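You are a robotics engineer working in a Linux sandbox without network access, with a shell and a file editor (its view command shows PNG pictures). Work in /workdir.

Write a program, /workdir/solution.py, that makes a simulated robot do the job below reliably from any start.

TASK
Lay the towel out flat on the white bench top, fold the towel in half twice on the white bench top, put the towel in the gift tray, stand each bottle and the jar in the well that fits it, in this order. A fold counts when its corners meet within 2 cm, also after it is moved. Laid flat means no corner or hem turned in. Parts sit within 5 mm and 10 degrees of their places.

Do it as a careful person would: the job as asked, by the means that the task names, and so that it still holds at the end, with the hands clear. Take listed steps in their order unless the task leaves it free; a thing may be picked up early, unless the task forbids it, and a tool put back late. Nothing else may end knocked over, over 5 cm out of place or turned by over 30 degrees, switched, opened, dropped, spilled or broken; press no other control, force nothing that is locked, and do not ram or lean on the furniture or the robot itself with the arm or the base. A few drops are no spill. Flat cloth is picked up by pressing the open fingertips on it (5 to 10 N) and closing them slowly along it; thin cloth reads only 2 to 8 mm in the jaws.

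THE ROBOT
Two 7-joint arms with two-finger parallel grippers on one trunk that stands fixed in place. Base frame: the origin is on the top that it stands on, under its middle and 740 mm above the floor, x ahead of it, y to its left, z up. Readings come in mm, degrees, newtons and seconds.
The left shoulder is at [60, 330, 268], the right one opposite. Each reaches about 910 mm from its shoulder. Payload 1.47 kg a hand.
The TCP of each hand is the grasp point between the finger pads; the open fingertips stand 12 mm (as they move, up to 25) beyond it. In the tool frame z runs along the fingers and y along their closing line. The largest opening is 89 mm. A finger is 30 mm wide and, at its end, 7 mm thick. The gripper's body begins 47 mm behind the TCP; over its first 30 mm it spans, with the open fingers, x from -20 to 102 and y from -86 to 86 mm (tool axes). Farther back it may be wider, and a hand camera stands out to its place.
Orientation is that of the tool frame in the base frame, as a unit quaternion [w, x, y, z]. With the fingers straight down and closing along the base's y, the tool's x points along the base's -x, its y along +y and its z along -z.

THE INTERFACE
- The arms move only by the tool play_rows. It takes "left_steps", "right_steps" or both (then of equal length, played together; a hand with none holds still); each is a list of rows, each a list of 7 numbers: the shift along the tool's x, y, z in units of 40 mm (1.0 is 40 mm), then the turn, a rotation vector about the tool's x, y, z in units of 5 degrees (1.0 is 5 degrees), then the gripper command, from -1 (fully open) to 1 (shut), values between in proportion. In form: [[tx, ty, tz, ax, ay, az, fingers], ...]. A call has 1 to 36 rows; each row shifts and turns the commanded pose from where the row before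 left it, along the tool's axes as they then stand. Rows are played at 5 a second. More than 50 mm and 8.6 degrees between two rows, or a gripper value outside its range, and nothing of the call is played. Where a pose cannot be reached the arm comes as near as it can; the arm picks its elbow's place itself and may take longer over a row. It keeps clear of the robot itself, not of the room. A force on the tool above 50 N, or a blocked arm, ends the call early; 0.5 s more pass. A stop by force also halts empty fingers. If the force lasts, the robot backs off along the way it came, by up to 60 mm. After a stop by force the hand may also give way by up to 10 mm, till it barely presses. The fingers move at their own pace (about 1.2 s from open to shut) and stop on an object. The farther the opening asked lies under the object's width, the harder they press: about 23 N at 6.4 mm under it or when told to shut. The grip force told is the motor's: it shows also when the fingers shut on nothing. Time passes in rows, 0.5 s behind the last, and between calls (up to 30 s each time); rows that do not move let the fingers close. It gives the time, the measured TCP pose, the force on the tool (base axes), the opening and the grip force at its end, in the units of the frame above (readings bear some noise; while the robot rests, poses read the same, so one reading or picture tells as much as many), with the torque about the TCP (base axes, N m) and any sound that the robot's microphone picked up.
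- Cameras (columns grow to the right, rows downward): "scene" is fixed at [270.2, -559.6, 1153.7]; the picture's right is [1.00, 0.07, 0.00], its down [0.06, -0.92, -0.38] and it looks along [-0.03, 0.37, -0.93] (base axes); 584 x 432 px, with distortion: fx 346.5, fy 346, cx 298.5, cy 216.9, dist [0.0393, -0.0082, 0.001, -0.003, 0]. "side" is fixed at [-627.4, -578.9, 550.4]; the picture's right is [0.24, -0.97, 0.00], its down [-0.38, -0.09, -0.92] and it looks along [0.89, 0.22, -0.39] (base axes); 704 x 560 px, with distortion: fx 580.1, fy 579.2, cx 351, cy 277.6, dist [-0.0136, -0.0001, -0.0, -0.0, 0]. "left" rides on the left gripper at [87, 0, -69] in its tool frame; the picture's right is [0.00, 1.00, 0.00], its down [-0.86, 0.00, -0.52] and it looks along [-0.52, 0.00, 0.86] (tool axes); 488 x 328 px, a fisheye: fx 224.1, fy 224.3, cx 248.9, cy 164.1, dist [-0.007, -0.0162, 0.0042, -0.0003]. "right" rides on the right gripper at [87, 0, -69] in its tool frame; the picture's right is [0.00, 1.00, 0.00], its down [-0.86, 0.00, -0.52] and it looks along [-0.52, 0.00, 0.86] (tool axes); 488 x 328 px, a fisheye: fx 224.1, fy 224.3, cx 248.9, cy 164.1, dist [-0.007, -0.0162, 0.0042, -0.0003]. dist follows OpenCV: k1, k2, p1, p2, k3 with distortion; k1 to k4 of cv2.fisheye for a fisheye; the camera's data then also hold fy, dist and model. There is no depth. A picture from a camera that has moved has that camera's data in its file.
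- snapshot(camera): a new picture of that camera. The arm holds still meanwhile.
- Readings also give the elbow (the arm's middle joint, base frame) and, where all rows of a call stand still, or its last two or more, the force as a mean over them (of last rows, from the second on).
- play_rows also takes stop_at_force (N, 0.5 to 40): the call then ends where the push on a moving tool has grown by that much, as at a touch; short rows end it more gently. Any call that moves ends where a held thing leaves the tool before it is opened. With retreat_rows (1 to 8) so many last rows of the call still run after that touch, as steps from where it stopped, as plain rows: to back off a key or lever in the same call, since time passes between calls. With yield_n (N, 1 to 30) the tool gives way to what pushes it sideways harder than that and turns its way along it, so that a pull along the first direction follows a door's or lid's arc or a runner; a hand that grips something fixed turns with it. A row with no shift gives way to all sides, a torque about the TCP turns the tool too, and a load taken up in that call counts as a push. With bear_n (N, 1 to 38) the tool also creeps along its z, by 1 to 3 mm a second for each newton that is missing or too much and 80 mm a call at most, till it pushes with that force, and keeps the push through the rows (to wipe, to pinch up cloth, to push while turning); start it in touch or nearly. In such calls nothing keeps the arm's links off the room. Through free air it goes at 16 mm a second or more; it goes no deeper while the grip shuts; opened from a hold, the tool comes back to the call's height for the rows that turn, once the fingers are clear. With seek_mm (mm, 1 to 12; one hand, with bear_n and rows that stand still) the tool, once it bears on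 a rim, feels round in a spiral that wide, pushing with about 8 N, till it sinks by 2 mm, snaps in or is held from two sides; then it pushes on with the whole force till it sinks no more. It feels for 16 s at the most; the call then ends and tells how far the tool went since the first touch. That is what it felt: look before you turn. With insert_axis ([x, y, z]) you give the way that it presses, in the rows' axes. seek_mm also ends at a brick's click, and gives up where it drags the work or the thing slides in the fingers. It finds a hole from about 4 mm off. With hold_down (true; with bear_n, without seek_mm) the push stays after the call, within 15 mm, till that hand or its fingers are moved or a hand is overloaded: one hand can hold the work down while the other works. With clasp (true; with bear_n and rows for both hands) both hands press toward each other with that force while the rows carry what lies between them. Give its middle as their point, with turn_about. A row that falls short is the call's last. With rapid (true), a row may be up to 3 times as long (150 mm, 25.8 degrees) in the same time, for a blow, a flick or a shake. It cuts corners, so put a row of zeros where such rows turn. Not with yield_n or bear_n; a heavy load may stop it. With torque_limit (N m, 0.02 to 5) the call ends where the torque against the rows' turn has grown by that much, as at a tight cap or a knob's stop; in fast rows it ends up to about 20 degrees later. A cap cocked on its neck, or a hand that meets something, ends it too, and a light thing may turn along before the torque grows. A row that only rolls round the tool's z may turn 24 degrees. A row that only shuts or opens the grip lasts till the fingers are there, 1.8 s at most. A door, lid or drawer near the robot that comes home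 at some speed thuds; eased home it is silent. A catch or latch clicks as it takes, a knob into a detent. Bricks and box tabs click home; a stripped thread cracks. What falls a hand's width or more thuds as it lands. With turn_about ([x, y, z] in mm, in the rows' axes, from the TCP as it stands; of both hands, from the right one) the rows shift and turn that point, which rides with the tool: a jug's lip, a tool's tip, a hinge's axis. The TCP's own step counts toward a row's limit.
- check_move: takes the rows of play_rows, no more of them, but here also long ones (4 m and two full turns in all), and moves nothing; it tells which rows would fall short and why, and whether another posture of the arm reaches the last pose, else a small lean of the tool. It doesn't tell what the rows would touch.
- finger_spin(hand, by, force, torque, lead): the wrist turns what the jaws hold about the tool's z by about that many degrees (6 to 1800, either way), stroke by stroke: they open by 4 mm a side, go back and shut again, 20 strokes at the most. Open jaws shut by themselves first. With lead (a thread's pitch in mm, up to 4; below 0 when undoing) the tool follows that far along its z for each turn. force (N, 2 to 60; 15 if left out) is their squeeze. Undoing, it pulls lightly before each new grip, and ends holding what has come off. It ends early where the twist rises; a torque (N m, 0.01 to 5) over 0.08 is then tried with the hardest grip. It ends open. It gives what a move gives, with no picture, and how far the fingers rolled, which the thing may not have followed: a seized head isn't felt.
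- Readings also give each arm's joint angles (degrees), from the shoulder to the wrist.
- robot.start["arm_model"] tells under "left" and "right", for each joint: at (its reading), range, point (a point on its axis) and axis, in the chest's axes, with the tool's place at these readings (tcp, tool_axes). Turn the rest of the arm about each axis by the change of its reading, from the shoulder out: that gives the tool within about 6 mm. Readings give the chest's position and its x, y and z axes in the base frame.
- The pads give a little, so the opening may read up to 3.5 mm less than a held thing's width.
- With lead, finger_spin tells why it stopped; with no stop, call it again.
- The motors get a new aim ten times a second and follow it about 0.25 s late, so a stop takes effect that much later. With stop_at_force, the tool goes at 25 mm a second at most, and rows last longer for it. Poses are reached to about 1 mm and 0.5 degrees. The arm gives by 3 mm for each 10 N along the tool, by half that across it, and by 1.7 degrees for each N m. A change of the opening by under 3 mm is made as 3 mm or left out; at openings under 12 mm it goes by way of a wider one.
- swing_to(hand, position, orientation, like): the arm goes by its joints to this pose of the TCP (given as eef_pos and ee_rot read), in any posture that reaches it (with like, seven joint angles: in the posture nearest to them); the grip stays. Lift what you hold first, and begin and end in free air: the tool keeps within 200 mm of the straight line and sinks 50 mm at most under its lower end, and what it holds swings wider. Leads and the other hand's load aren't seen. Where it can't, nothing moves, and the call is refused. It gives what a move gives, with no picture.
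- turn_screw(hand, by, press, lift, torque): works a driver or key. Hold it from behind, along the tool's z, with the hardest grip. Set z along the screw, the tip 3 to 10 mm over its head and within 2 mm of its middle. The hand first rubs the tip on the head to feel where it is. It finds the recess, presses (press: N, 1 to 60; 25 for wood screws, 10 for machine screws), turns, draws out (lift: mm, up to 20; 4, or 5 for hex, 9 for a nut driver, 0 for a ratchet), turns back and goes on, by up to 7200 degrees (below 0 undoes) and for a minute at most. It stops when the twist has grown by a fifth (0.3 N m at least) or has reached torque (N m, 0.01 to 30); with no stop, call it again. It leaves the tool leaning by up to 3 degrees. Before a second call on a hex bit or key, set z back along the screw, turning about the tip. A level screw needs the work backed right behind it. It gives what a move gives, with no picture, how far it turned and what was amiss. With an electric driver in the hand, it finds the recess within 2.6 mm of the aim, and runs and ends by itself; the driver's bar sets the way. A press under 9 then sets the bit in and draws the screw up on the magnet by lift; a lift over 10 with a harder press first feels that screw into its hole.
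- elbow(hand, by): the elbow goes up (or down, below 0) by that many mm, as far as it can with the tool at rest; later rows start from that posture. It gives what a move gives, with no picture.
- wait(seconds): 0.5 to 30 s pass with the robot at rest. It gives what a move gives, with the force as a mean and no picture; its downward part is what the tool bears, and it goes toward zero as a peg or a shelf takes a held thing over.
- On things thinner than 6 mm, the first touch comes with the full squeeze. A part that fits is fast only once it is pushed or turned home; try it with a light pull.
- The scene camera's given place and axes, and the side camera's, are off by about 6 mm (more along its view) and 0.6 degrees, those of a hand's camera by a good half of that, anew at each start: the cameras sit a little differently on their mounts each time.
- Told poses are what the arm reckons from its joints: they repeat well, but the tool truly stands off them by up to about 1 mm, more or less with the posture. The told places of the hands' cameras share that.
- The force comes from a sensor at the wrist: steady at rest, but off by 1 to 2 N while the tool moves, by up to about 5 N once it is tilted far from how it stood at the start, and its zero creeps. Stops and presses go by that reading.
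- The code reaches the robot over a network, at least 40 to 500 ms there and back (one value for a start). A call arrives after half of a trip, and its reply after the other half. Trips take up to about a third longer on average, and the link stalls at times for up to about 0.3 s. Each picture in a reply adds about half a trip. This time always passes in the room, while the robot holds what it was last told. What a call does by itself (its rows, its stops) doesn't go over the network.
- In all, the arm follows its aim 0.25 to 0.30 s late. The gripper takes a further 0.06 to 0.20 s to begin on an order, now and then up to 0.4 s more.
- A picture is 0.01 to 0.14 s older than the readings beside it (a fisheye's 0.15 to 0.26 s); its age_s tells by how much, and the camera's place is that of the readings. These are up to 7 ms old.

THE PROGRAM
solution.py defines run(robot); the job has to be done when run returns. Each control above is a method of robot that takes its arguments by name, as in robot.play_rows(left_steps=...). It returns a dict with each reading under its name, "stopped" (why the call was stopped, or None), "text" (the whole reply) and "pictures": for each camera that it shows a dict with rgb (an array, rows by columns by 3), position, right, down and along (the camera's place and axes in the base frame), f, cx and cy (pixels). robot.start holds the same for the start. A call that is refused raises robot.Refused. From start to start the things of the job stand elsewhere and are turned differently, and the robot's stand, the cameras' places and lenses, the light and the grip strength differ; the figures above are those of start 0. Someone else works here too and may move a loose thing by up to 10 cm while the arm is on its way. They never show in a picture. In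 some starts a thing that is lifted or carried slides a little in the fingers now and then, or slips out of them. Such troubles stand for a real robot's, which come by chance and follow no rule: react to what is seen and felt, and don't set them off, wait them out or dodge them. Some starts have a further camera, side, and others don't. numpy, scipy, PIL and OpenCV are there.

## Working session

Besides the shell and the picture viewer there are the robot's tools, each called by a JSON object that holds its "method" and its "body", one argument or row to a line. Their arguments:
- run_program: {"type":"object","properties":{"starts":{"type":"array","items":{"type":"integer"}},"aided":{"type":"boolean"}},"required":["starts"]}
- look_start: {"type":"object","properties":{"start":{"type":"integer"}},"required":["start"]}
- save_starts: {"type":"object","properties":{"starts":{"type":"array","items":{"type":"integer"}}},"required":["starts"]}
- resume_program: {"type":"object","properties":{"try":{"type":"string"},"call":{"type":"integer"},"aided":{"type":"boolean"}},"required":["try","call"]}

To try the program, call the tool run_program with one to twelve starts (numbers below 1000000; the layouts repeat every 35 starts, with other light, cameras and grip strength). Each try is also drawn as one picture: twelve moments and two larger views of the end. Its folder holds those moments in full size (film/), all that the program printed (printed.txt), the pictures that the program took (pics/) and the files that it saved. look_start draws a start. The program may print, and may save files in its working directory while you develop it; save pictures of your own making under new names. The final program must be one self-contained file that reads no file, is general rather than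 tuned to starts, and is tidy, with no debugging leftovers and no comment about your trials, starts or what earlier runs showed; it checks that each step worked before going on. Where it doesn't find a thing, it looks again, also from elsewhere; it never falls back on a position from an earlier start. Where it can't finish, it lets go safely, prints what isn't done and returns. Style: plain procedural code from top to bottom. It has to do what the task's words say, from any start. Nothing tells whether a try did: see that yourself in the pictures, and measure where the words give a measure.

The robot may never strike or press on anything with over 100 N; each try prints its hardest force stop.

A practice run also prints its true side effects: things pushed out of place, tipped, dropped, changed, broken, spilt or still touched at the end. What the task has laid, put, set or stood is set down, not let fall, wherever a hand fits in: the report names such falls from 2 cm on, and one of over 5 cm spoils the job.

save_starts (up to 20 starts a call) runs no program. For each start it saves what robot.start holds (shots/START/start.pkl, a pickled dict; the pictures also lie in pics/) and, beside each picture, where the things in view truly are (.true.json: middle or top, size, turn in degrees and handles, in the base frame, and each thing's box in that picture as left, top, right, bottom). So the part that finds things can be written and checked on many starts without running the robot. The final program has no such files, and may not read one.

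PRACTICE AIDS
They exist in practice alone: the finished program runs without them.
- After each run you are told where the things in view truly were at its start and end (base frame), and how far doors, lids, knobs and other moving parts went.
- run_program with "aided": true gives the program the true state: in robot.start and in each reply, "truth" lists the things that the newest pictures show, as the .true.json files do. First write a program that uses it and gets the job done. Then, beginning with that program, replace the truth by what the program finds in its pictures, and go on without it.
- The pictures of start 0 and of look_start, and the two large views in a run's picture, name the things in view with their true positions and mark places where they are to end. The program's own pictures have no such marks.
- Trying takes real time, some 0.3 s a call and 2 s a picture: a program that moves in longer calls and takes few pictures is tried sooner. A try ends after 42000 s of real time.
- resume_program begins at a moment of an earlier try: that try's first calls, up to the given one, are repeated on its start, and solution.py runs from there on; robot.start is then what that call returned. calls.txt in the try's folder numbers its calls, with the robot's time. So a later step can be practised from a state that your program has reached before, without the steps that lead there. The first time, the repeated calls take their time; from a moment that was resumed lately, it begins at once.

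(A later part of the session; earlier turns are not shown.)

```bash
cd /workdir && cat src/p5_flatten.py src/p6_fold.py src/p9_run.py
```

```text
# ---------------------------------------------------------------- laying the towel flat

TOUCH_Z = 28.0      # height of the TCP when the shut fingertips rest on one layer of cloth
TIP_INSET = 16.0    # how far inside a corner the middle of the jaws is set
PINCH_GAP = 46.0


def bench_margin(points, nearer=0):
    """How far points are inside the free part of the bench: left of the tray, away from the columns and the mast."""
    along, across = to_frame(known["bench"], points)
    posts = [(SHOULDER["left"][:2], 200), (SHOULDER["right"][:2], 200), (np.zeros(2), 150)]
    return min((BENCH_SIZE[0] / 2 - abs(along)).min(), (BENCH_SIZE[1] / 2 - abs(across)).min(),
               (to_frame(known["tray"], points)[1] - TRAY_SIDE).min(),
               *(np.linalg.norm(points - post, axis=-1).min() - room + nearer for post, room in posts))


def outline_of(frame, width, depth):
    """The corners of a cloth in a frame: far left, far right, near left, near right."""
    return to_base(frame, np.array([1, 1, -1, -1]) * depth / 2, np.array([1, -1, 1, -1]) * width / 2)


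def place_for(width, depth):
    """A frame for a cloth of this size, with room round it and each half within one hand's reach."""
    if (width, depth) not in known["places"]:
        best = (-np.inf, None)
        for x, y, angle in itertools.product(range(340, 501, 20), range(-100, 301, 20), range(-45, 46, 15)):
            frame = np.array([x, y, angle], float)
            corners = outline_of(frame, width, depth)
            margin = bench_margin(corners) - 20
            for hand, own in (("left", corners[0::2]), ("right", corners[1::2])):
                radii = np.linalg.norm(own - SHOULDER[hand][:2], axis=1)
                margin = min(margin, 690 - radii.max())
            margin = min(margin, BACK_WALL - 65 - to_frame(known["bench"], corners)[0].max())
            score = min(margin, 40) - 0.3 * abs(angle - known["bench"][2]) - 0.05 * np.hypot(x - 410, y)
            best = max(best, (score, frame), key=lambda entry: entry[0])
        known["places"][width, depth] = best[1]
    return known["places"][width, depth]


def pinch(grips, gap=PINCH_GAP, force=7):
    """Press the open fingertips on the cloth at these poses and close them slowly. True if each hand has cloth."""
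    travel({hand: raised(hand, p, 130) for hand, p in grips.items()}, {hand: gap for hand in grips}, 130)
    go({hand: [at_height(p, 60)] for hand, p in grips.items()})
    move({hand: [p] for hand, p in grips.items()}, step=14)
    openings = np.concatenate([np.full(4, gap), np.linspace(gap, 0, 10), np.zeros(2)])
    for _ in range(3):
        stopped = play({hand: np.tile(pose_of(hand), (len(openings), 1)) for hand in grips},
                       {hand: openings for hand in grips}, bear_n=force)
        if not let_slip(stopped):
            break
        openings = np.concatenate([np.linspace(max(gap_of(hand) for hand in grips), 0, 8), np.zeros(2)])
    go({hand: [at_height(pose_of(hand), pose_of(hand)[2] + 25)] for hand in grips})
    missed = [p[:2] for hand, p in grips.items() if not holding([hand])]
    known["missed"] = known["missed"] + missed if missed else []
    return not missed


def holding(hands):
    return all(gap_of(hand) > 1.2 for hand in hands)


def let_go(hands, gap=PINCH_GAP):
    """Open the fingers where they are and lift them clear."""
    set_fingers({hand: gap for hand in hands}, 4)
    go({hand: [at_height(pose_of(hand), pose_of(hand)[2] + 30), raised(hand, pose_of(hand), 150)] for hand in hands})


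def put_down(hands):
    """Lower whatever cloth the hands still have onto the bench and let it go."""
    if any(holding([hand]) for hand in hands):
        go({hand: [at_height(pose_of(hand), min(pose_of(hand)[2], 100))] for hand in hands})
        move({hand: [at_height(pose_of(hand), TOUCH_Z + 8)] for hand in hands}, step=12, stop_at_force=5)
    let_go(hands)


def tip_grips(hand, corner):
    """The two poses that take a corner with one finger before its tip, or farther in after repeated misses there."""
    misses = sum(np.linalg.norm(corner["tip"] - point) < 70 for point in known["missed"])
    point = corner["tip"] + np.clip(misses, 1, 3) * TIP_INSET * direction(corner["inward"])
    return [pose(point, TOUCH_Z + 5, unwound(hand, point, corner["inward"] + turn)) for turn in (90, -90)]


def grip_margin(hand, grip):
    over_tray = to_frame(known["tray"], grip)[1] - TRAY_SIDE - 30
    return min(way_margin({hand: [grip]}), over_tray)


def slant(depth, lead):
    """(distance left to go, height) along the way down that draws a hanging cloth of this depth out on the bench.

    The way is longer by lead and flat where the cloth first touches down, which keeps its lower end from turning under.
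    """
    low, left = TOUCH_Z + 5, min(lead, 0.45 * lead)
    return [(depth + 10 + lead, depth + 40), (depth + 10 + left, depth + 14), (depth - 40 + left, depth - 16),
            (0.65 * (depth + min(lead, 0)), low + 0.62 * depth), (25, low + 12), (0, low)]


def drawing_way(hand, turn):
    """The worth of the best way down for a hand that draws the hanging towel out, its yaw turned so from the cloth."""
    if (hand, turn) not in known["places"]:
        plans, usual = [], place_for(540, 200)
        for slew, shift, end in itertools.product((0, -20, 20, -40), (0, -40, -80), (310, 270, 230, 190)):
            frame = np.array([*to_base(usual, shift, SIDE[hand] * (270 - end)), usual[2] + slew])
            for lead in (110, 55, 0, -60) if bench_margin(outline_of(frame, 540, 120)) > 0 else ():
                yaw = unwound(hand, to_base(frame, 0, -SIDE[hand] * 270), frame[2] + 90 * SIDE[hand] + turn)
                way = [pose(to_base(frame, 0, SIDE[hand] * (back - 270)), z, yaw)
                       for back, z in slant(TOWEL_DIAGONAL + 10, lead)]
                margin = min(way_margin({hand: way}), bench_margin(way[0][:2]) - 30)
                plans.append((10 * min(margin, 5) + lead / 2 - abs(end - 270) / 2 + shift / 4 - abs(slew), way))
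                if margin > 5:
                    break
        known["places"][hand, turn] = max(plans, key=lambda plan: plan[0])
    return known["places"][hand, turn]


def plan_one_hand(corner):
    """The best way for one hand to hang the towel from this corner and draw it out across the bench."""
    plans = []
    for hand in HANDS:
        for grip, turn in zip(tip_grips(hand, corner), (90, -90)):
            worth, down = drawing_way(hand, turn)
            way = [at_height(grip, 200), *down]
            margin = min(grip_margin(hand, grip), way_margin({hand: way}), bench_margin(down[0][:2]) - 30)
            plans.append((10 * min(margin, 5) + worth - abs(down[0][3] - grip[3]) / 10, margin, hand, grip, way))
    return max(plans, key=lambda plan: plan[0])[1:]


def spread_with_one_hand(hand, grip, way):
    """Hang the towel from one point and draw it out. Returns where it lies then, if it was held to the end."""
    if not pinch({hand: grip}):
        return let_go([hand])
    go({hand: way[:2]})
    shake = [at_height(way[1], way[1][2] - drop) for drop in (45, 90, 45, 0, 45, 90, 45, 0, 0, 0, 0)]
    go({hand: shake}, step=49)
    go({hand: way[2:]}, step=35)
    kept = holding([hand])
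    let_go([hand])
    if kept:
        drawn = way[-1][:2] - way[1][:2]
        return {"centre": way[-1][:2] - 230 * unit(drawn), "axis": heading(drawn), "held": [way[-1][:2]], "span": 0}


def side_by_side(frame, along, span, z, yaws):
    """Poses of both hands, span apart across a frame."""
    return {hand: pose(to_base(frame, along, SIDE[hand] * span / 2), z, frame[2] + yaws[hand]) for hand in HANDS}


def joined(steps):
    return {hand: [step[hand] for step in steps] for hand in steps[0]}


def laying_way(frame, span, depth, trail, yaws, lead):
    """Both hands come down at a slant, so that the hanging cloth is drawn out toward the side trail of them."""
    return joined([side_by_side(frame, trail * (back + 11 - depth / 2), span, z, yaws)
                   for back, z in slant(depth, lead)])


def plan_laying(start, span, size, trail, yaws):
    """The frame and the way that lay a cloth of this size (width, depth), which hangs across the frame start."""
    best, usual = (-np.inf,), place_for(*size)
    for side, slew, shift, aside in itertools.product((trail, -trail), (0, -15), range(-100, 81, 20), (0, -40, 40)):
        frame = np.array([*to_base(usual, shift, aside), usual[2] + slew])
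        corners = outline_of(frame, *size)
        place = 10 * min(bench_margin(corners, 45) - 15, 0) + min(bench_margin(corners), 25) / 2 \
            - np.hypot(shift, aside) / 4 + 2 * slew + 150 * (side == trail)
        for lead in 90, 60, 45, 30, 15, 0, -30, -60, -120:
            worth = place + np.interp(lead, (-120, 15, 60, 90), (-400, 0, 70, 85))
            if worth > best[0]:
                way = laying_way(frame, span, size[1], side, yaws, lead)
                best = max(best, (worth + 40 * min(way_margin(way), 0), frame, way), key=lambda plan: plan[0])
    _, frame, way = best
    top = (way["left"][0] + way["right"][0]) / 2
    steps = np.linspace(start, [*top[:2], frame[2]], 5)[1:]
    return frame, joined([side_by_side(step, 0, span, top[2], yaws) for step in steps]), way


def aloft():
    """The frame across which two hands hold the towel up to pull it taut."""
    frame = place_for(TOWEL_LONG, TOWEL_SHORT)
    return np.array([*to_base(frame, -100, 0), frame[2]])


def plan_two_hands(a, b):
    """The best way for two hands to take these corners and hold them up side by side, or None."""
    frame, plans = place_for(TOWEL_LONG, TOWEL_SHORT), []
    for corners in ({"left": a, "right": b}, {"left": b, "right": a}):
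        line = heading(corners["left"]["tip"] - corners["right"]["tip"])
        if abs(wrap(line - 90)) > 105:
            continue
        turn = wrap(frame[2] + 90 - line)
        leans = {hand: wrap(corners[hand]["inward"] - line - 90 - 90 * SIDE[hand]) for hand in HANDS}
        for pair in itertools.product(*(tip_grips(hand, corners[hand]) for hand in HANDS)):
            grips = dict(zip(HANDS, pair))
            span = np.linalg.norm(pair[0][:2] - pair[1][:2])
            middle = (pair[0][:2] + pair[1][:2]) / 2
            yaws = {hand: grips[hand][3] + turn - frame[2] + np.clip(leans[hand], -45, 45) - leans[hand]
                    for hand in HANDS}
            steps = []
            for part in (0.25, 0.5, 0.75, 1):
                here = np.array([*(middle + part * (aloft()[:2] - middle)), line - 90 + part * turn])
                steps.append(side_by_side(here, 0, span - 10, 30 + 460 * min(1, 0.15 + part), yaws))
                for hand in HANDS:
                    steps[-1][hand][3] = grips[hand][3] + part * (frame[2] + yaws[hand] - grips[hand][3])
            lift, taut = joined(steps), side_by_side(aloft(), 0, 420, 490, yaws)
            laid = max(way_margin(laying_way(frame, 410, TOWEL_SHORT, trail, yaws, 0)) for trail in (1, -1))
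            margin = min(way_margin({hand: [grips[hand], *lift[hand], taut[hand]] for hand in HANDS}), laid + 60,
                         *(grip_margin(hand, grips[hand]) for hand in HANDS))
            trail = 1 if leans["left"] > leans["right"] else -1
            plans.append((min(margin, 25) + min(laid, 25) - abs(turn) / 20, margin, grips, lift, yaws, trail))
    best = max(plans, key=lambda plan: plan[0], default=None)
    return best[2:] if best and best[1] > 0 and best_route(best[2], 130)[0] > 10 else None


def pull_taut(frame, z, yaws):
    """Move the hands apart until the cloth between them is taut. Returns how far apart they are then."""
    def tension():
        return (force_on("right") - force_on("left"))[:2] @ direction(frame[2] + 90) / 2

    known["reading"] = known["robot"].wait(seconds=0.5)
    slack = tension()
    for _ in range(4):
        stopped = move(joined([side_by_side(frame, 0, 505, z, yaws)]), step=10, stop_at_force=2.0)
        known["reading"] = known["robot"].wait(seconds=0.5)
        if not stopped or not holding(HANDS) or tension() - slack > 0.7:
            break
    span = np.linalg.norm(pose_of("left")[:2] - pose_of("right")[:2])
    return span - 4 - 4 * max(tension() - slack, 0)


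def spread_with_two_hands(grips, lift, yaws, trail):
    """Hang the towel taut between two points and lay it down. Returns where it lies, if it was held to the end."""
    if not pinch(grips):
        return put_down(HANDS)
    go(lift)
    span = pull_taut(aloft(), lift["left"][-1][2], yaws) if holding(HANDS) else 0
    if not holding(HANDS):
        return put_down(HANDS)
    size = ((TOWEL_SHORT, TOWEL_LONG), (TOWEL_LONG, TOWEL_SHORT), (TOWEL_DIAGONAL, 225))[np.digitize(span, (320, 440))]
    frame, over, way = plan_laying(aloft(), span, size, trail, yaws)
    if min(way_margin(over), way_margin(way)) < -5:
        return put_down(HANDS)
    go({hand: over[hand] + way[hand][:1] * 5 for hand in HANDS}, step=30)
    go(way, step=30)
    kept = holding(HANDS)
    let_go(HANDS)
    if kept:
        return {"centre": frame[:2], "axis": frame[2] + (90 if span > 320 else 0),
                "held": [way[hand][-1][:2] for hand in HANDS], "span": span}


def edge_between(a, b):
    """'long' or 'short' if two corners look like the ends of that edge of the towel, else None."""
    gap = b["tip"] - a["tip"]
    length = np.linalg.norm(gap)
    aims = [max((way @ unit(gap) * sign, run) for run, way in corner["edges"]) for corner, sign in ((a, 1), (b, -1))]
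    aligned = [cosine > 0.96 for cosine, _ in aims]
    seen = sum(run for cosine, run in aims if cosine > 0.96)
    if all(aligned) or seen > 0.55 * length:
        if TOWEL_SHORT + 35 < length < TOWEL_LONG + 25:
            return "long"
        if abs(length - TOWEL_SHORT) < 35:
            return "short"
    return None


def ranked_pairs(corners, last):
    """Pairs of corners, the most promising first."""
    pairs = []
    for a, b in itertools.combinations(corners, 2):
        edge = edge_between(a, b)
        length = np.linalg.norm(a["tip"] - b["tip"])
        worth = {"long": 3.0, "short": 1.2, None: 0.2 if length > TOWEL_LONG + 25 else 0.5 + length / 600}[edge]
        if last and last["span"] and (a["held"] and b["held"] or edge == "short" and last["span"] < 320):
            worth *= 0.05
        elif last and last["span"] > TOWEL_LONG and not a["held"] and not b["held"]:
            worth *= 0.2
        pairs.append((worth * a["trust"] * b["trust"], a, b))
    return sorted(pairs, key=lambda pair: -pair[0])


def off_the_rim(point):
    """How far a point, in the bay or outside the tray, is from the tray's rim and its block of wells."""
    along, across = to_frame(known["tray"], point)
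    inside = min(BAY_END - BAY_ALONG - abs(along - BAY_ALONG), RIM_INSIDE - abs(across))
    return max(inside, abs(along) - TRAY_SHAPE[0] / 2, abs(across) - TRAY_SIDE)


def lies_flat(towel):
    """Whether the towel lies flat on the bench, clear of the tray and with nothing turned in."""
    tips = np.array([corner["tip"] for corner in corners_of(towel) if abs(corner["angle"] - 90) < 25], np.float32)
    if len(tips) != 4 or not towel["whole"] or min(map(off_the_rim, towel["outline"][::3])) <= 0:
        return False
    sides = np.linalg.norm(np.roll(tips, -1, 0) - tips, axis=1)
    wanted = np.roll([TOWEL_LONG, TOWEL_SHORT] * 2, int(sides[0] < sides[1]))
    astray = max(abs(cv2.pointPolygonTest(tips, tuple(point), True)) for point in towel["outline"][::5])
    return abs(sides / wanted - 1).max() < 0.05 and astray < 12 and towel["area"] > 0.95 * TOWEL_LONG * TOWEL_SHORT


def fetch(towel, attempt):
    """Lift a towel whose corners cannot be taken, as in the tray, by any part and heap it on the free bench."""
    outline, goal = towel["outline"], place_for(TOWEL_LONG, TOWEL_SHORT)
    inside = towel["centre"] + np.concatenate([part * (outline[::40] - towel["centre"]) for part in (0.3, 0.6, 0.85)])
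    options = []
    for hand, point in itertools.product(HANDS, inside):
        grip = pose(point, TOUCH_Z + 15, bearing(hand, point) + wrap(37 * attempt) / 3)
        heap = to_base(goal, -40, 100 * SIDE[hand])
        way = [at_height(grip, 420), pose(heap, 420, grip[3]), pose(heap, 90, grip[3])]
        margin = min(way_margin({hand: [grip, *way]}), off_the_rim(point) - 40)
        options.append((min(margin, 20) - np.linalg.norm(point - towel["centre"]) / 20, margin, hand, grip, way))
    _, margin, hand, grip, way = max(options, key=lambda option: option[0])
    if margin < -15:
        raise Trouble("no part of the towel is within reach")
    if pinch({hand: grip}, 56):
        go({hand: way}, step=35)
    let_go([hand])


def spread_once(towel, last, attempt):
    """Take the best two corners, or else the best one, and spread the towel from them."""
    corners = corners_of(towel)
    for corner in corners:
        corner["held"] = bool(last) and any(np.linalg.norm(corner["tip"] - p) < 50 for p in last["held"])
        corner["trust"] = max(corner["likeness"], 0.35 * (corner["held"] and corner["angle"] < 135))
    for worth, a, b in ranked_pairs(corners, last)[:6]:
        plan = plan_two_hands(a, b) if worth > 0.06 else None
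        if plan:
            return spread_with_two_hands(*plan)
    for corner in corners:
        corner["worth"] = corner["likeness"] * (0.3 if corner["held"] else 1) + (150 - corner["angle"]) / 600
    middle = {"tip": towel["centre"], "inward": 37.0 * attempt, "worth": 0}
    for corner in sorted(corners + [middle], key=lambda c: -c["worth"]):
        margin, hand, grip, way = plan_one_hand(corner)
        if margin > 0 and best_route({hand: grip}, 130)[0] > 10:
            return spread_with_one_hand(hand, grip, way)
    return fetch(towel, attempt)


def lay_flat():
    """Spread the towel until it lies flat where both hands can fold it. Returns the plan for that fold."""
    last = None
    for attempt in range(14):
        towel = look_at_towel(last["centre"], last["axis"]) if last else look_at_towel()
        if lies_flat(towel) and plan_first_fold(towel["outline"]):
            outline = measure_towel(towel)
            plan = None if outline is None else plan_first_fold(outline)
            if plan:
                return plan
            last = None
        else:
            last = spread_once(towel, last, attempt)
    raise Trouble("the towel would not lie flat")
# ---------------------------------------------------------------- the first fold
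# The towel is lifted by its long middle line and laid down as a strip, open side toward the robot. The strip's right
# end comes to lean against the tray's rim, where it can be taken by its faces for the second fold.

CREASE_INSET = 20.0     # how far inside the cloth's edge a hand takes the crease
TILT = 35.0
SKEW = 8.0              # the turn of the jaws at the pinch, which keeps the far right corner from arching
OVERHANG = 19.0         # how far beyond the rim's inner face the strip's end is held when it is let go


def measure_towel(towel):
    """A towel's outline, corrected by a view from the opposite side, which cancels the camera's offset on its mount."""
    yaws = [pose_of(towel["hand"])[3] + 180 + turn for turn in (0, 20, -20)]
    pic = look_down(towel["centre"], towel["picture"]["position"][2], yaws, [towel["hand"]])[1]
    other = towel_in(pic, towel["centre"])
    if other is None or np.linalg.norm(other["centre"] - towel["centre"]) > 25:
        return None
    return towel["outline"] + ((other["centre"] - towel["centre"]) / 2 if other["whole"] else 0)


def middle_line(outline):
    """The frame and the length of the line that joins the middles of the towel's short edges."""
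    axis, ends = long_axis(outline), []
    for end in (1, -1):
        corners = [outline[(outline @ (end * direction(axis) + direction(axis + side))).argmax()] for side in (90, -90)]
        ends.append(outline[np.linalg.norm(outline - np.mean(corners, axis=0), axis=1).argmin()])
    return np.array([*np.mean(ends, axis=0), heading(ends[0] - ends[1]) - 90]), np.linalg.norm(ends[0] - ends[1])


def on_crease(frame, along, z, hold, tilt=0.0):
    """Poses of both hands on a line across a frame: wrists splayed apart, fingers tilted toward the far side."""
    poses = side_by_side(frame, along - 25 * np.sin(np.radians(tilt)), hold["span"], z, hold["yaws"])
    for hand in HANDS:
        sense = np.sin(np.radians(hold["yaws"][hand]))
        poses[hand][4:] = -hold["splay"] * SIDE[hand] * sense, -tilt * sense
        poses[hand][:2] += SIDE[hand] * 25 * np.sin(np.radians(hold["splay"])) * direction(frame[2] + 90)
    return poses


def drawn_back(p, distance, upward=0.0):
    """A pose moved back along its fingers, and along its closing line toward the upper finger."""
    axes = tool_axes(p[3:])
    return np.array([*(p[:3] - distance * axes[:, 2] + upward * np.sign(axes[2, 1]) * axes[:, 1]), *p[3:]])


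def crease_holds(frame, span):
    """The ways in which two hands can take the ends of the line across a frame's middle."""
    for flip, splay, *cameras in itertools.product((0, 180), (0, 8, 16, -8, -16), (90, -90), (-90, 90)):
        turned = np.array([*frame[:2], wrap(frame[2] + flip)])
        if abs(turned[2]) < 115:
            yaws = {hand: unwound(hand, to_base(turned, 0, SIDE[hand] * span / 2), turned[2] + yaw) - turned[2]
                    for hand, yaw in zip(HANDS, cameras)}
            yield {"frame": turned, "span": span, "splay": splay, "yaws": yaws}


def folding_way(hold, target):
    """Lift the crease until both halves hang, carry it to the target, lay the halves down together and draw back.

    The hems first sweep the bench almost level, which turns them all the same way. The hands' tilt takes up the
    length by which the upper half would otherwise overhang the lower. The right hand stays higher by the rim.
    """
    half = TOWEL_SHORT / 2
    steps = ((half + 50, half + 54, 10), (half + 50, half + 34, 24), (half - 30, half - 14, 24), (25, 48, 24),
             (0, TOUCH_Z + 7, 24))
    down = []
    for back, z, higher in steps:
        down.append(on_crease(target, half / 2 - back - 20, z, hold, -TILT))
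        down[-1]["right"][2] += higher
    clear = {hand: drawn_back(p, 50, 10) for hand, p in down[-1].items()}
    return joined([on_crease(hold["frame"], 0, half + 65, hold), *down, clear, on_crease(target, half / 2, 160, hold)])


def plan_first_fold(outline):
    """The hold and the way that fold a flat towel onto the rim, or None if the hands cannot do it from there."""
    frame, length = middle_line(outline)
    tray, plans = known["tray"], []
    for hold in crease_holds(frame, length - 2 * CREASE_INSET):
        taking = way_margin(joined([on_crease(hold["frame"], 0, TOUCH_Z, hold)]))
        for along in range(-60, 61, 15) if taking > 0 else ():
            target = np.array([*to_base(tray, along, RIM_INSIDE - OVERHANG + length / 2), tray[2]])
            way = folding_way(hold, target)
            margin = min(taking, way_margin(way))
            plans.append((min(margin, 20) - abs(hold["splay"]) / 3 - abs(along + 30) / 15, margin, hold, way))
    best = max(plans, key=lambda plan: plan[0], default=None)
    return best[2:] if best and best[1] > 0 else None


def open_over_lower_finger(hands, gap):
    """Open tilted hands so that the lower finger stays where it is."""
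    wider = {hand: np.array([0.3, 0.6, 1, 1, 1]) * (gap - gap_of(hand)) for hand in hands}
    play({hand: np.array([drawn_back(pose_of(hand), 0, more / 2) for more in wider[hand]]) for hand in hands},
         {hand: gap_of(hand) + wider[hand] for hand in hands})


def look_from_right(point, height, z):
    """The towel's outline at the height z, seen by the right hand from above a point, as (along, across) the tray."""
    pic = look_down(point, height, [known["tray"][2]], ["right"])[1]
    if to_frame(known["tray"], point)[1] < 150:
        follow_tray(pic)
    towel = towel_in(pic, point, 450, z)
    return np.empty((0, 2)) if towel is None else np.column_stack(to_frame(known["tray"], towel["outline"]))


def strip_is_even(outline):
    """Whether an outline, in the tray's frame, is that of a towel whose long edges lie on each other."""
    if not len(outline) or abs(np.ptp(outline[:, 1]) - TOWEL_LONG) > 35:
        return False
    stations = outline[:, 1].max() - np.arange(20, 300, 20)
    widths = [np.ptp(outline[abs(outline[:, 1] - station) < 3, 0]) for station in stations]
    return TOWEL_SHORT / 2 - 12 < min(widths) and max(widths) < TOWEL_SHORT / 2 + 11


def fold_first(hold, way):
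    """Fold the flat towel into a strip. Returns how far along the tray it lies, or None if it came out wrong."""
    grips = on_crease(hold["frame"], 0, TOUCH_Z + 6, hold)
    if not pinch({hand: grip + [0, 0, 0, SKEW, 0, 0] for hand, grip in grips.items()}, 50):
        return put_down(HANDS)
    go({hand: way[hand][:2] + way[hand][2:3] * 4 for hand in HANDS}, step=28)
    go({hand: way[hand][3:6] for hand in HANDS}, step=48)
    open_over_lower_finger(HANDS, 24)
    go({hand: way[hand][6:] for hand in HANDS}, step=25)
    middle = (way["left"][-1][:2] + way["right"][-1][:2]) / 2 - TOWEL_SHORT / 4 * direction(known["tray"][2])
    outline = look_from_right(middle, 400, 6.0)
    return outline[:, 0].mean() if strip_is_even(outline) else None
# ---------------------------------------------------------------- the job

def clear_hands():
    """Set down whatever the hands still hold, and park them. Returns what went wrong, or None."""
    try:
        for hand in HANDS:
            if gap_of(hand) > known["gap"][hand] + 1.2:
                move({hand: [at_height(pose_of(hand), TOUCH_Z + 8)]}, step=10, stop_at_force=4)
                set_fingers({hand: min(gap_of(hand) + 30, WIDEST)}, 4)
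        make_room(30)
        move({hand: [raised(hand, pose_of(hand), SAFE_Z)] for hand in HANDS}, step=25)
        travel({})
    except (Trouble, known["robot"].Refused) as trouble:
        return str(trouble)
    return None


def see_through(step, tries):
    """Repeat a step until it has worked, clearing the hands after any trouble. Returns what went wrong, or None."""
    for _ in range(tries):
        try:
            if step():
                return None
            problem = "it did not come out right"
        except (Trouble, ValueError, known["robot"].Refused) as trouble:
            problem = str(trouble)
            clear_hands()
    return problem


def run(robot):
    known.clear()
    known.update(robot=robot, reading=robot.start, gap=dict.fromkeys(HANDS, WIDEST), places={}, mount={}, missed=[],
                 containers={})
    steps = [("finding the tray", survey, 2), ("folding the towel into the tray", pack_towel, 6),
             ("standing the bottles and the jar in their wells", stand_containers, 3),
             ("keeping the towel folded and in its place", towel_still_in_place, 2)]
    for k, (_, step, tries) in enumerate(steps):
        problem = see_through(step, tries)
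        if problem:
            print(f"Not done: {'; '.join(later[0] for later in steps[k:])} ({problem}).")
            break
    problem = clear_hands()
    if problem:
        print(f"The hands could not be parked ({problem}).")
```

```bash
cd /workdir && cat tools/fuzz.py dev/hooks.py dev/mk.sh dev/res.sh tools/common.py tools/brief.sh; grep -n "wall_distance\|room_margin\|keep_elbow_in\|unwind\|elbow" src/*.py
```

```text
exec(open('/workdir/tools/common.py').read())
import traceback,collections,time
P={}; G={}; worst=collections.defaultdict(list)
def pose_of(h): return P[h].copy()
def gap_of(h): return max(G[h],3.0)
def keep_elbow_in(h): pass
def unwind(h): pass
def picture(c): return {'position':np.array([0,0,490.])}
def where(): return '>'.join(f.name for f in traceback.extract_stack()[1:-2] if f.name not in('go','move','play'))
def play(rows,gaps=None,**o):
    left,right=(rows.get(h,pose_of(h)) for h in HANDS)
    if hand_clearance(left,right)<min(5,hand_clearance(pose_of('left'),pose_of('right'))-2): raise Trouble('meet '+where()+' %.0f'%hand_clearance(left,right))
    for h,r in rows.items():
        for nm,f,lim in(('reach',reach_margin,-8),('room',room_margin,-8)):
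            m=f(h,r)
            if m<lim: k=np.argmin([f(h,q) for q in r]); worst[nm,h,where()].append((round(m),np.int32(r[k]).tolist()))
        P[h]=r[-1].copy(); G[h]=np.broadcast_to((gaps or {}).get(h,known['gap'][h]),len(r))[-1]; known['gap'][h]=G[h]
def pull_taut(frame,z,yaws):
    span=max(rng.choice([235,410,495]),np.linalg.norm(P['left'][:2]-P['right'][:2])); move(joined([side_by_side(frame,0,span,z,yaws)])); return span
_mr=make_room; used=collections.Counter()
def make_room(*a):
    b={h:pose_of(h) for h in HANDS}; _mr(*a)
    if any((b[h]!=P[h]).any() for h in HANDS): used[tray]+=1
TR=[(360,-600,0),(360,-400,0),(360,-300,0),(360,-250,0),(360,-200,0),(360,-150,0),(310,-550,0),(260,-500,0),(607,-382,45),(537,-311,45)]
for i in map(int,sys.argv[2:]):
    tray=TR[i]; rng=np.random.default_rng(i); t0=time.time(); worst.clear(); n=0
    known.clear(); known.update(places={},tray=np.array(tray,float),missed=[],gap=dict.fromkeys(HANDS,WIDEST),robot=type('R',(),{'Refused':KeyError})); known['bench']=np.array([*to_base(tray,-40,350),tray[2]])
    for h in HANDS: P[h]=parked(h); G[h]=WIDEST
    def rp():
        while True:
            p=np.array([rng.uniform(80,700),rng.uniform(-450,600)])
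            if bench_margin(p[None],60)>0: return p
    while time.time()-t0<float(sys.argv[1]):
        try:
            a,b=[{'tip':rp(),'inward':rng.uniform(-180,180)} for _ in range(2)]
            d=np.linalg.norm(a['tip']-b['tip'])
            if rng.random()<0.6:
                if not 90<d<520: continue
                s=rng.choice([-1,1]); a['inward']=heading(b['tip']-a['tip'])+s*45+rng.normal(0,25); b['inward']=heading(a['tip']-b['tip'])-s*45+rng.normal(0,25)
                plan=plan_two_hands(a,b)
                if not plan: continue
                last=spread_with_two_hands(*plan) if rng.random()<0.8 else (pinch(plan[0]),put_down(HANDS))[1]
            else:
                m,*plan=plan_one_hand(a)
                if m<=0: continue
                last=spread_with_one_hand(*plan) if rng.random()<0.8 else (pinch({plan[0]:plan[1]}),let_go([plan[0]]))[1]
            n+=1
            c,ax=(last['centre'],last['axis']) if last else (rp(),rng.uniform(0,180))
            look_down(c,490,(ax+90,ax-90))
            if rng.random()<0.4: ax=rng.uniform(0,180); look_down(c+rng.normal(0,40,2),515,(ax+90,ax-90))
        except Trouble as t:
            print('  ',t,[np.int32(P[h]).tolist() for h in HANDS],'->',clear_hands())
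            for h in HANDS: P[h]=parked(h)
    print(tray,'n',n,'make_room',used[tray])
    for k,v in worst.items(): print('    ',k,len(v),min(v))
# ---- practice-only logging
import pickle, builtins, time as _time
np.set_printoptions(suppress=True,linewidth=220,precision=1)
LOG=open('log.txt','w'); OBS=[]; T0=_time.time(); JL=open('joints.txt','w')
def log(*a): builtins.print(*a,file=LOG,flush=True)
def truth(name,r=None):
    for t in (r or known['last']).get('truth',[]):
        if t['name']==name: return t
def brief(h): return '%s %s gap %.1f/%.0fN F%s'%(h[0],np.round(pose_of(h)[:4]).astype(int).tolist(),gap_of(h),known['reading'][h+'_finger_force'],np.round(force_on(h)).astype(int).tolist())
def now(): return '[c%d %.0fs]'%(known.get('calls',0),known['reading']['time'])
class Counted:
    def __init__(s,r): s.r=r; s.start=r.start; s.Refused=r.Refused
    def __getattr__(s,n):
        f=getattr(s.r,n)
        def g(**k):
            known['calls']=known.get('calls',0)+1; out=f(**k); known['last']=out if n not in ('swing_to','elbow') else known.get('last',out)
            if 'right_joint angles' in out: builtins.print(known['calls'],n[:5],'%.0fs'%out['time'],'real %.0f'%(_time.time()-T0),*[(h[0],np.int32(out[h+'_eef_pos']).tolist(),np.int32(out[h+'_joint angles']).tolist()) for h in HANDS],'wall',[int(min(999,wall_distance(out[h+'_elbow']))) for h in HANDS],file=JL,flush=True)
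            if out.get('stopped') and 'as much as was asked' not in out['stopped']: log('   STOP',now(),out['stopped'][:150])
            if 'short' in out['text'] and n!='check_move': log('   SHORT',now(),[l for l in out['text'].split('\n') if 'short' in l][0][:200])
            return out
        return g
def record(cam,name,tag,**more):
    OBS.append(dict(cam=cam,truth=truth('towel'),all=known['last'].get('truth'),tag=tag,name=name,call=known.get('calls',0),poses={h:pose_of(h) for h in HANDS},**more))
    with open('obs.pkl','ab') as f: pickle.dump(OBS[-1],f)
def tw():
    t=truth('towel'); return t and (np.int32(t['own_corners']).tolist(),t['lies_open'],t['top_z'])
def wrap_fn(name,after):
    if name not in globals(): return
    f=globals()[name]
    def g(*a,**k):
        out=f(*a,**k); after(out,*a,**k); return out
    globals()[name]=g
def _look(out,*a,**k):
    record(out['picture'],'hand','top',centre=out['centre'])
    log(now(),'#%d look'%(len(OBS)-1),'area %.2f'%(out['area']/TOWEL_LONG/TOWEL_SHORT),out['whole'],tw())
wrap_fn('look_at_towel',_look)
def _pinch(out,grips,*a,**k):
    log(now(),' pinch',out,*[brief(h) for h in grips])
    with open('grips.pkl','ab') as f: pickle.dump((len(OBS)-1,grips),f)
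wrap_fn('pinch',_pinch)
wrap_fn('pull_taut',lambda out,*a,**k: log(now(),' span %.0f'%out,*[brief(h) for h in HANDS]))
def _lg(hands,*a,**k):
    log(now(),' let_go',*[brief(h) for h in hands]); return _let_go(hands,*a,**k)
_let_go=let_go; let_go=_lg
def shot(c,tag):
    cam=picture(c); record(cam,c,tag); log(now(),'#%d'%(len(OBS)-1),tag,tw()); return cam
def begin_aided(robot):
    robot=Counted(robot); r=robot.start
    known.update(robot=robot,reading=r,last=r,gap={h:(r[h+'_finger_gap'] if r[h+'_finger_gap']>15 else 0) for h in HANDS},places={},mount={})
    b=truth('white bench top'); known['bench']=np.array([*b['top'][:2],b['yaw']+90])
    known['tray']=np.array([*to_base(known['bench'],40,-350),b['yaw']+90])
def begin_plain(robot):
    robot=Counted(robot); r=robot.start
    known.update(robot=robot,reading=r,last=r,gap={h:(r[h+'_finger_gap'] if r[h+'_finger_gap']>15 else 0) for h in HANDS},places={},mount={},missed=[],containers={})
TN={"shampoo bottle":'small shampoo bottle',"conditioner bottle":'round conditioner bottle',"jar":'small mask jar'}
def tpos(name):
    t=truth(TN.get(name,name)); return t and (t['centre'],t['yaw'],t['tilt'])
def f1(v): return None if v is None else np.round(np.asarray(v,float),1).tolist()
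wrap_fn('look_at_tray',lambda out,*a,**k: log(now(),'tray',f1(known['tray']),tpos('gift tray')))
wrap_fn('calibrate_right_camera',lambda out,*a,**k: log(now(),'mount',np.round(known['mount']['right'],2).tolist(),f1(out[:,:2])))
wrap_fn('look_at_container',lambda out,name,*a,**k: (record(lastpic(),'right','cont',what=name),log(now(),'look',name,out and (f1(out['frame']),out['floor'],out['lying'],f1(out.get('lean',0))),tpos(name))))
wrap_fn('take_container',lambda out,name,*a,**k: log(now(),'take',name,out and (f1(out['grip']),f1(out['width']),out['seat'],'m',f1(out['margin']),'ahead',f1(out['ahead'])),brief('right')))
wrap_fn('seat_container',lambda out,name,*a,**k: log(now(),'seat',name,out,brief('right')))
wrap_fn('set_aside',lambda out,name,plan: log(now(),'ASIDE',name,f1(plan['spare']),tpos(name)))
wrap_fn('draw_from_tray',lambda out,name: log(now(),'DRAW',name,tpos(name)))
wrap_fn('look_at_well',lambda out,name,*a,**k: log(now(),'well',name,out,f1(well_of(name)),tpos(name)))
wrap_fn('reachable',lambda out,*a,**k: out or log(now(),'NOT reachable',known['last']['text'][:300].replace('\n',' ')))
_set_fingers=set_fingers
def set_fingers(gaps,rows=3):
    if known.get('verbose'): log(now(),'  fingers',*[brief(h) for h in gaps],'z %.1f'%pose_of('right')[2])
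    return _set_fingers(gaps,rows)
def guarded(f):
    try: f()
    except Exception:
        import traceback; log(now(),traceback.format_exc()[-900:])
def tcorners():
    t=truth('towel')
    if not t: return None
    c=np.array(t['own_corners']); al,ac=to_frame(known['tray'],c); return np.round(np.column_stack([al,ac,c[:,2]])).astype(int).tolist()
def tspread():
    t=truth('towel')
    if not t: return None
    c=np.array(t['own_corners'])[:,:2]; return round(np.linalg.norm(c[:,None]-c,axis=-1).max())
def _even(out,o):
    if len(o):
        w=[np.ptp(o[abs(o[:,1]-s)<3,0]) for s in o[:,1].max()-np.arange(20,300,20) if (abs(o[:,1]-s)<3).any()]
        log(now(),'strip',out,'len %.0f w %.0f..%.0f'%(np.ptp(o[:,1]),min(w),max(w)),tcorners())
wrap_fn('strip_is_even',_even)
wrap_fn('look_from_right',lambda out,point,*a: record(lastpic(),'hand','top',centre=np.array(point)))
wrap_fn('plan_first_fold',lambda out,*a: log(now(),'plan1',out and (f1(out[0]['frame']),f1(list(out[0]['yaws'].values())),out[0]['splay'],f1(to_frame(known['tray'],out[1]['right'][-1]))),tcorners()))
wrap_fn('end_on_rim',lambda out,*a: log(now(),'end',f1(out),f1(known['tray']),tcorners()))
wrap_fn('press_and_slide',lambda out,a,*r: log(now(),' slide',f1(a[-1]-a[0]),tcorners(),tspread()))
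wrap_fn('take_end',lambda out,*a: log(now(),'take_end',out,brief('right'),tcorners()))
wrap_fn('plan_landing',lambda out,*a: log(now(),'landing',f1(out)))
wrap_fn('fold_second',lambda out,*a: log(now(),'FOLD2',tcorners(),tspread()))
wrap_fn('gather',lambda out,*a: log(now(),'gather',out,brief('right'),tcorners(),tspread()))
wrap_fn('draw_into_tray',lambda out,*a: log(now(),'CARRY',out,tcorners(),tspread()))
def _packet(out,point,toward,z,*a):
    pic=lastpic(); record(pic,'hand','top',centre=np.array(point)); t=towel_in(pic,point,330,z); tt=truth('towel')
    if t: r=cv2.minAreaRect(t['outline'].astype(np.float32)); log(now(),'packet',out is not None,f1(to_frame(known['tray'],t['centre'])),f1(sorted(r[1])),'fill %.2f'%(t['area']/np.prod(r[1])),None if out is None else f1(out[2]),'true',tt and f1(to_frame(known['tray'],np.array(tt['centre']))),tspread())
wrap_fn('look_at_packet',_packet)
def lastpic(): return known['pic']
wrap_fn('picture',lambda out,*a: known.update(pic=out))
wrap_fn('survey',lambda out: open('known.txt','w').write(repr(dict(tray=known['tray'].tolist(),bench=known['bench'].tolist(),mount=known['mount']['right'].tolist(),wells={k:[float(x) for x in v] for k,v in known['wells'].items()}))))
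def restore(robot,K):
    begin_plain(robot); known.update(tray=np.array(K['tray']),bench=np.array(K['bench']),mount={'right':np.array(K['mount'])},wells=K['wells']); open('known.txt','w').write(repr(K))
def _stag(out,pic,packet,z):
    record(lastpic(),'right','corner',packet=packet,z=z,tray=known['tray']); log(now(),'#%d stagger'%(len(OBS)-1),f1(out),prel(packet))
def prel(packet):
    t=truth('towel')
    if not t: return None
    c=np.array(t['own_corners']); c=c[np.argsort(c[:,2])]; a,b=to_frame(packet,c); return [[round(a[k]-a[0]),round(b[k]-b[0]),round(c[k,2])] for k in range(4)],tspread()
wrap_fn('stagger_in',_stag)
wrap_fn('pack_towel',lambda out: log(now(),'PACK',out,tspread()))
wrap_fn('fetch',lambda out,*a: log(now(),'fetch'))
wrap_fn('clear_hands',lambda out: log(now(),'clear_hands'))
_see=see_through
def see_through(step,tries):
    def logged():
        try: return step()
        except Exception:
            import traceback; log(now(),traceback.format_exc()[-700:]); raise
    return _see(logged,min(tries,known.get('tries',TRIES)))
TRIES=1
_run=run
def run(robot):
    robot=Counted(robot)
    guarded(lambda: _run(robot))
wrap_fn('unwind',lambda out,h: abs(known['reading'][h+'_joint angles'][2])>=30 and log(now(),'STILL WOUND',h,known['reading'][h+'_joint angles']))

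wrap_fn('landing_way',lambda out,*a: sys._getframe(2).f_code.co_name=='fold_second' and (record(lastpic(),'hand','top',centre=to_base(known['tray'],a[0],a[1]-60)),log(now(),'aim',f1(a),tcorners())))
import sys
wrap_fn('cap_depth',lambda out,pic,name: log(now(),'capd',name,out))
_cap_in=cap_in
def cap_in(pic,name,near,*a,**k):
    out=_cap_in(pic,name,near,*a,**k)
    if sys._getframe(1).f_code.co_name=='stands_upright': log(now(),'parallax',name,None if out is None else '%.1f'%np.linalg.norm(out[:2]-near))
    return out
#!/bin/bash
cd /workdir; python3 - "$@" <<'P'
import sys,ast
s='\n\n\n'.join(open(f).read().strip('\n') for f in sys.argv[1:])+'\n'
ast.parse(s); open('solution.py','w').write(s)
P
#!/bin/bash
# res.sh rundir 'python statements' [extra dev files]
cd /workdir; r=$1; s=$2; shift 2
{ echo "def job():"; echo "$s" | sed 's/^/    /'; echo "def run(robot):"; echo "    restore(robot,$(cat runs/$r/known.txt)); guarded(job)"; } > /tmp/var.py
dev/mk.sh src/p*.py dev/hooks.py dev/f0.py "$@" /tmp/var.py
import pickle,glob,sys,ast,numpy as np
exec('\n'.join(open(f).read() for f in sorted(glob.glob('/workdir/src/p*.py'))))
np.set_printoptions(suppress=True,precision=1,linewidth=200)
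def load(d):
    try: f=open(d+'/obs.pkl','rb')
    except OSError: return
    while True:
        try: o=pickle.load(f)
        except Exception: break
        if isinstance(o,list): yield from o
        else: yield o
def sheet(ims,cols,out='view/a.png'):
    h,w=ims[0].shape[:2]; S=np.zeros((h*((len(ims)+cols-1)//cols),w*cols,3),np.uint8)
    for k,im in enumerate(ims): S[h*(k//cols):h*(k//cols+1),w*(k%cols):w*(k%cols+1)]=im
    cv2.imwrite(out,S[...,::-1])
#!/bin/bash
cd /workdir; for d in runs/$1_*; do echo "== $d spreads $(grep -c 'look area' $d/log.txt) wall $(grep -o "wall \[.*\]" $d/joints.txt | tr -d 'wal[],' | awk 'BEGIN{a=999}{if($1<a)a=$1;if($2<a)a=$2}END{print a}')"; grep -E "stagger|False|Trouble|Error|STOP|SHORT|ASIDE|DRAW|fetch|end None|WOUND|NOT reach" $d/log.txt | grep -vE "look area|raise Trouble" | sed 's/np.float64//g; s/, /,/g; s/; the commanded.*//; s/stopped in //' | cut -c1-${W:-130}; done
src/p1_motion.py:55:    """The centres of the hand's balls, followed by four along the forearm with the elbow up."""
src/p1_motion.py:62:    elbow = 298 * (np.cos(rise) * outward + np.sin(rise) * [0, 0, 1])
src/p1_motion.py:63:    forearm = SHOULDER[hand] + elbow[:, None] + np.linspace(0, 1, 4)[:, None] * (wrist - elbow)[:, None]
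src/p1_motion.py:76:    Fingers that point away from the shoulder swing the elbow aside, and there is less room for that toward the mast.
src/p1_motion.py:89:def wall_distance(points):
src/p1_motion.py:97:def room_margin(hand, poses):
src/p1_motion.py:98:    """How far the hand stays from the mast, the two arms' columns and the walls, and the elbow from the walls."""
src/p1_motion.py:100:    balls, elbow = arm[:, :len(radii)], arm[:, len(radii)]
src/p1_motion.py:102:    margins = [np.hypot(before_mast, balls[..., 1]) - 33 - radii, wall_distance(balls) - radii,
src/p1_motion.py:103:               wall_distance(elbow) - 90]
src/p1_motion.py:135:    margin = min(min(reach_margin(hand, r), room_margin(hand, r)) for hand, r in rows.items())
src/p1_motion.py:172:def elbow_swing(hand, rows):
src/p1_motion.py:173:    """For an arm that stands by a wall or ends near its column, how much turning has moved its elbow by each row."""
src/p1_motion.py:176:    cramped = wall_distance(SHOULDER[hand]) < 380 or np.linalg.norm(rows[-1, :2] - SHOULDER[hand][:2]) < 270
src/p1_motion.py:180:def keep_elbow_in(hand):
src/p1_motion.py:181:    """Raise an elbow that has swung far aside or toward a wall."""
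src/p1_motion.py:183:    near_wall = wall_distance(reading[hand + "_elbow"]) < min(150, wall_distance(plain) - 20)
src/p1_motion.py:185:        known["reading"] = known["robot"].elbow(hand=hand, by=200)
src/p1_motion.py:192:        swings = {hand: elbow_swing(hand, r)[:36] for hand, r in rows.items()}
src/p1_motion.py:199:                keep_elbow_in(hand)
src/p1_motion.py:261:        known["places"][hand] = max(poses, key=lambda p: min(room_margin(hand, p), 15))
src/p1_motion.py:265:def unwind(hand):
src/p1_motion.py:289:        astray = min(reach_margin(hand, p), room_margin(hand, p), 0)
src/p2_vision.py:88:        unwind(arm)
```

```bash
cd /workdir && python tools/fore.py x 2>&1 | cut -c1-1500 | head -40; sed -n 55,95p src/p2_vision.py
```

```text
{'at': [38.79, 11.91, 2.34, 79.81, -0.38, 88.33, -138.74], 'range': [[-175.0, 175.0], [-116.0, 118.0], [-175.0, 175.0], [-3.0, 181.0], [-175.0, 175.0], [-95.0, 178.0], [-175.0, 175.0]], 'point': [[60.0, 330.0, 0.0], [60.0, 330.0, 0.0], [107.1, 292.1, 286.7], [145.8, 258.3, 275.9], [405.9, 32.2, 343.2], [405.9, 32.2, 343.2], [463.0, -17.8, 246.2]], 'axis': [[0.0, 0.0, -1.0], [0.6265, 0.7794, 0.0], [-0.1608, 0.1293, -0.9785], [0.6572, 0.7537, -0.0084], [-0.7532, 0.6571, 0.0297], [0.6573, 0.7536, -0.0017], [0.0016, 0.0009, 1.0]], 'slides': [False, False, False, False, False, False, False], 'tcp': [462.8, -17.9, 96.4], 'tool_axes': [[-1.0, -0.0029, 0.0016], [-0.0029, 1.0, -0.0009], [-0.0016, -0.0009, -1.0]]}
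{'at': [-69.74, -14.55, -1.05, 125.28, -0.1, 69.35, 109.43], 'range': [[-175.0, 175.0], [-116.0, 118.0], [-175.0, 175.0], [-3.0, 181.0], [-175.0, 175.0], [-95.0, 178.0], [-175.0, 175.0]], 'point': [[60.0, -330.0, 0.0], [60.0, -330.0, 0.0], [34.5, -260.9, 283.6], [51.2, -308.9, 296.8], [166.0, -637.2, 248.1], [166.0, -637.2, 248.1], [191.4, -708.7, 151.0]], 'axis': [[0.0, 0.0, 1.0], [0.9381, 0.3463, 0.0], [-0.087, 0.2357, 0.9679], [0.9441, 0.3296, 0.0046], [0.3098, -0.8825, -0.354], [0.9439, 0.3302, 0.0029], [0.0023, 0.0022, -1.0]], 'slides': [False, False, False, False, False, False, False], 'tcp': [191.7, -708.4, 1.2], 'tool_axes': [[-1.0, 0.0026, -0.0023], [0.0026, 1.0, 0.0023], [0.0023, 0.0022, -1.0]]}
False
30   [82, -47, 14, 163] elbow [ 22. 506. 505.] wd 169 axis.n 0.68 axz 0.18 err 6 ['122', '108', '95']
36 B [81, -59, 6, 155] elbow [ 20. 551. 464.] wd 140 axis.n 0.77 axz 0.09 err 6 ['86', '70', '55']
37 B [85, -58, 3, 155] elbow [ 38. 550. 468.] wd 128 axis.n 0.75 axz 0.04 err 6 ['75', '60', '45']
38   [85, -58, 3, 155] elbow [ 38. 550. 468.] wd 128 axis.n 0.75 axz 0.04 err 6 ['75', '60', '45']
39   [85, -58, 3, 155] elbow [ 38. 550. 468.] wd 128 axis.n 0.75 axz 0.04 err 6 ['75', '60', '45']
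40 B [81, -58, 3, 153] elbow [ 23. 548. 468.] wd 140 axis.n 0.79 axz 0.04 err 9 ['84', '69', '53']
47   [81, -46, -29, 165] elbow [ 57. 511. 505.] wd 142 axis.n 0.91 axz -0.35 err 8 ['78', '60', '42']
54 B [73, -52, -22, 137] elbow [ 20. 528. 487.] wd 156 axis.n 0.93 axz -0.30 err 2 ['91', '72', '54']
57   [68, -52, -32, 162] elbow [ 10. 529. 483.] wd 162 axis.n 0.91 axz -0.42 err 6 ['99', '80', '62']
96   [74, -52, -22, 117] elbow [ 24. 529. 487.] wd 153 axis.n 0.92 axz -0.30 err 3 ['88', '70', '51']
97 B [77, -53, -23, 113] elbow [ 34. 534. 483.] wd 141 axis.n 0.91 axz -0.31 err 6 ['78', '60', '42']
98   [77, -53, -23, 113] elbow [ 34. 534. 483.] wd 141 axis.n 0.91 axz -0.31 err 6 ['78', '60', '42']
99 B [73, -51, -22, 111] elbow [ 21. 524. 490.] wd 157 axis.n 0.93 axz -0.29 err 6 ['92', '74', '55']
101 B [74, -50, -24, 99] elbow [ 27. 522. 493.] wd 155 axis.n 0.93 axz -0.31 err 3 ['90', '71', '53']
102   [74, -50, -24, 99] elbow [ 27. 522. 493.] wd 155 axis.n 0.93 axz -0.31 err 3 ['90', '71', '53']
103   [75, -49, -24, 97] elbow [ 32. 519. 496.] wd 154 axis.n 0.92 axz -0.31 err 9 ['89', '71', '52']
105 B [78, -47, -26, 103] elbow [ 45. 513. 502.] wd 149 axis.n 0.92 axz -0.32 err 3 ['85', '66', '48']
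106   [78, -47, -26, 103] elbow [ 45. 513. 502.] wd 149 axis.n 0.92 axz -0.32 err 3 ['85', '66', '48']
107   [72, -48, -24, 97] elbow [ 23. 513. 500.] wd 164 axis.n 0.94 axz -0.30 err 6 ['98', '80', '61']
109   [84, -46, -28, 106] elbow [ 66. 510. 505.] wd 136 axis.n 0.89 axz -0.34 err 9 ['73', '55', '38']
190 B [73, -49, -37, 132] elbow [ 34. 524. 492.] wd 149 axis.n 0.89 axz -0.45 err 2 ['86', '68', '51']
191   [73, -49, -37, 132] elbow [ 34. 524. 492.] wd 149 axis.n 0.89 axz -0.45 err 2 ['86', '68', '51']
    return seen.astype(np.float32)


def balanced(pic):
    """The picture's colours, scaled so that the white bench reads 1."""
    rgb = pic["rgb"].astype(np.float32)
    pixels = rgb[unhidden(pic) > 0][::5]
    pale = pixels[np.ptp(pixels, axis=1) < 0.25 * pixels.max(1)]
    light = pale.sum(1)
    return rgb / np.median(pale[light >= np.percentile(light, 50)], axis=0)


def view_pose(hand, point, height, yaw):
    """The pose that holds the camera over a point, with that point in the middle of the picture's free part."""
    p = pose(point, height, unwound(hand, point, yaw), 15)
    p[:3] -= tool_axes(p[3:]) @ CAMERA_ON_TOOL
    return p


def look_down(point, height, yaws, hands=HANDS):
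    """Take a picture from above a point, with the hand and the yaw that get there best. Returns hand and picture."""
    options = []
    for hand, yaw, back in itertools.product(hands, yaws, (0, 50, 100, 150)):
        over = point + back * unit(np.array([380.0, 0.0]) - point)
        goal = view_pose(hand, over, height, yaw)
        margin = way_margin({hand: [goal]})
        now = pose_of(hand)
        effort = np.linalg.norm(goal[:2] - now[:2]) / 5 + abs(goal[3] - now[3])
        options.append((20 * min(margin, 10) - 4 * back - effort, hand, goal))
    _, hand, goal = max(options, key=lambda option: option[0])
    travel({hand: goal}, {hand: WIDEST})
    pic = picture(hand)
    for arm in HANDS:
        unwind(arm)
    return hand, pic
```

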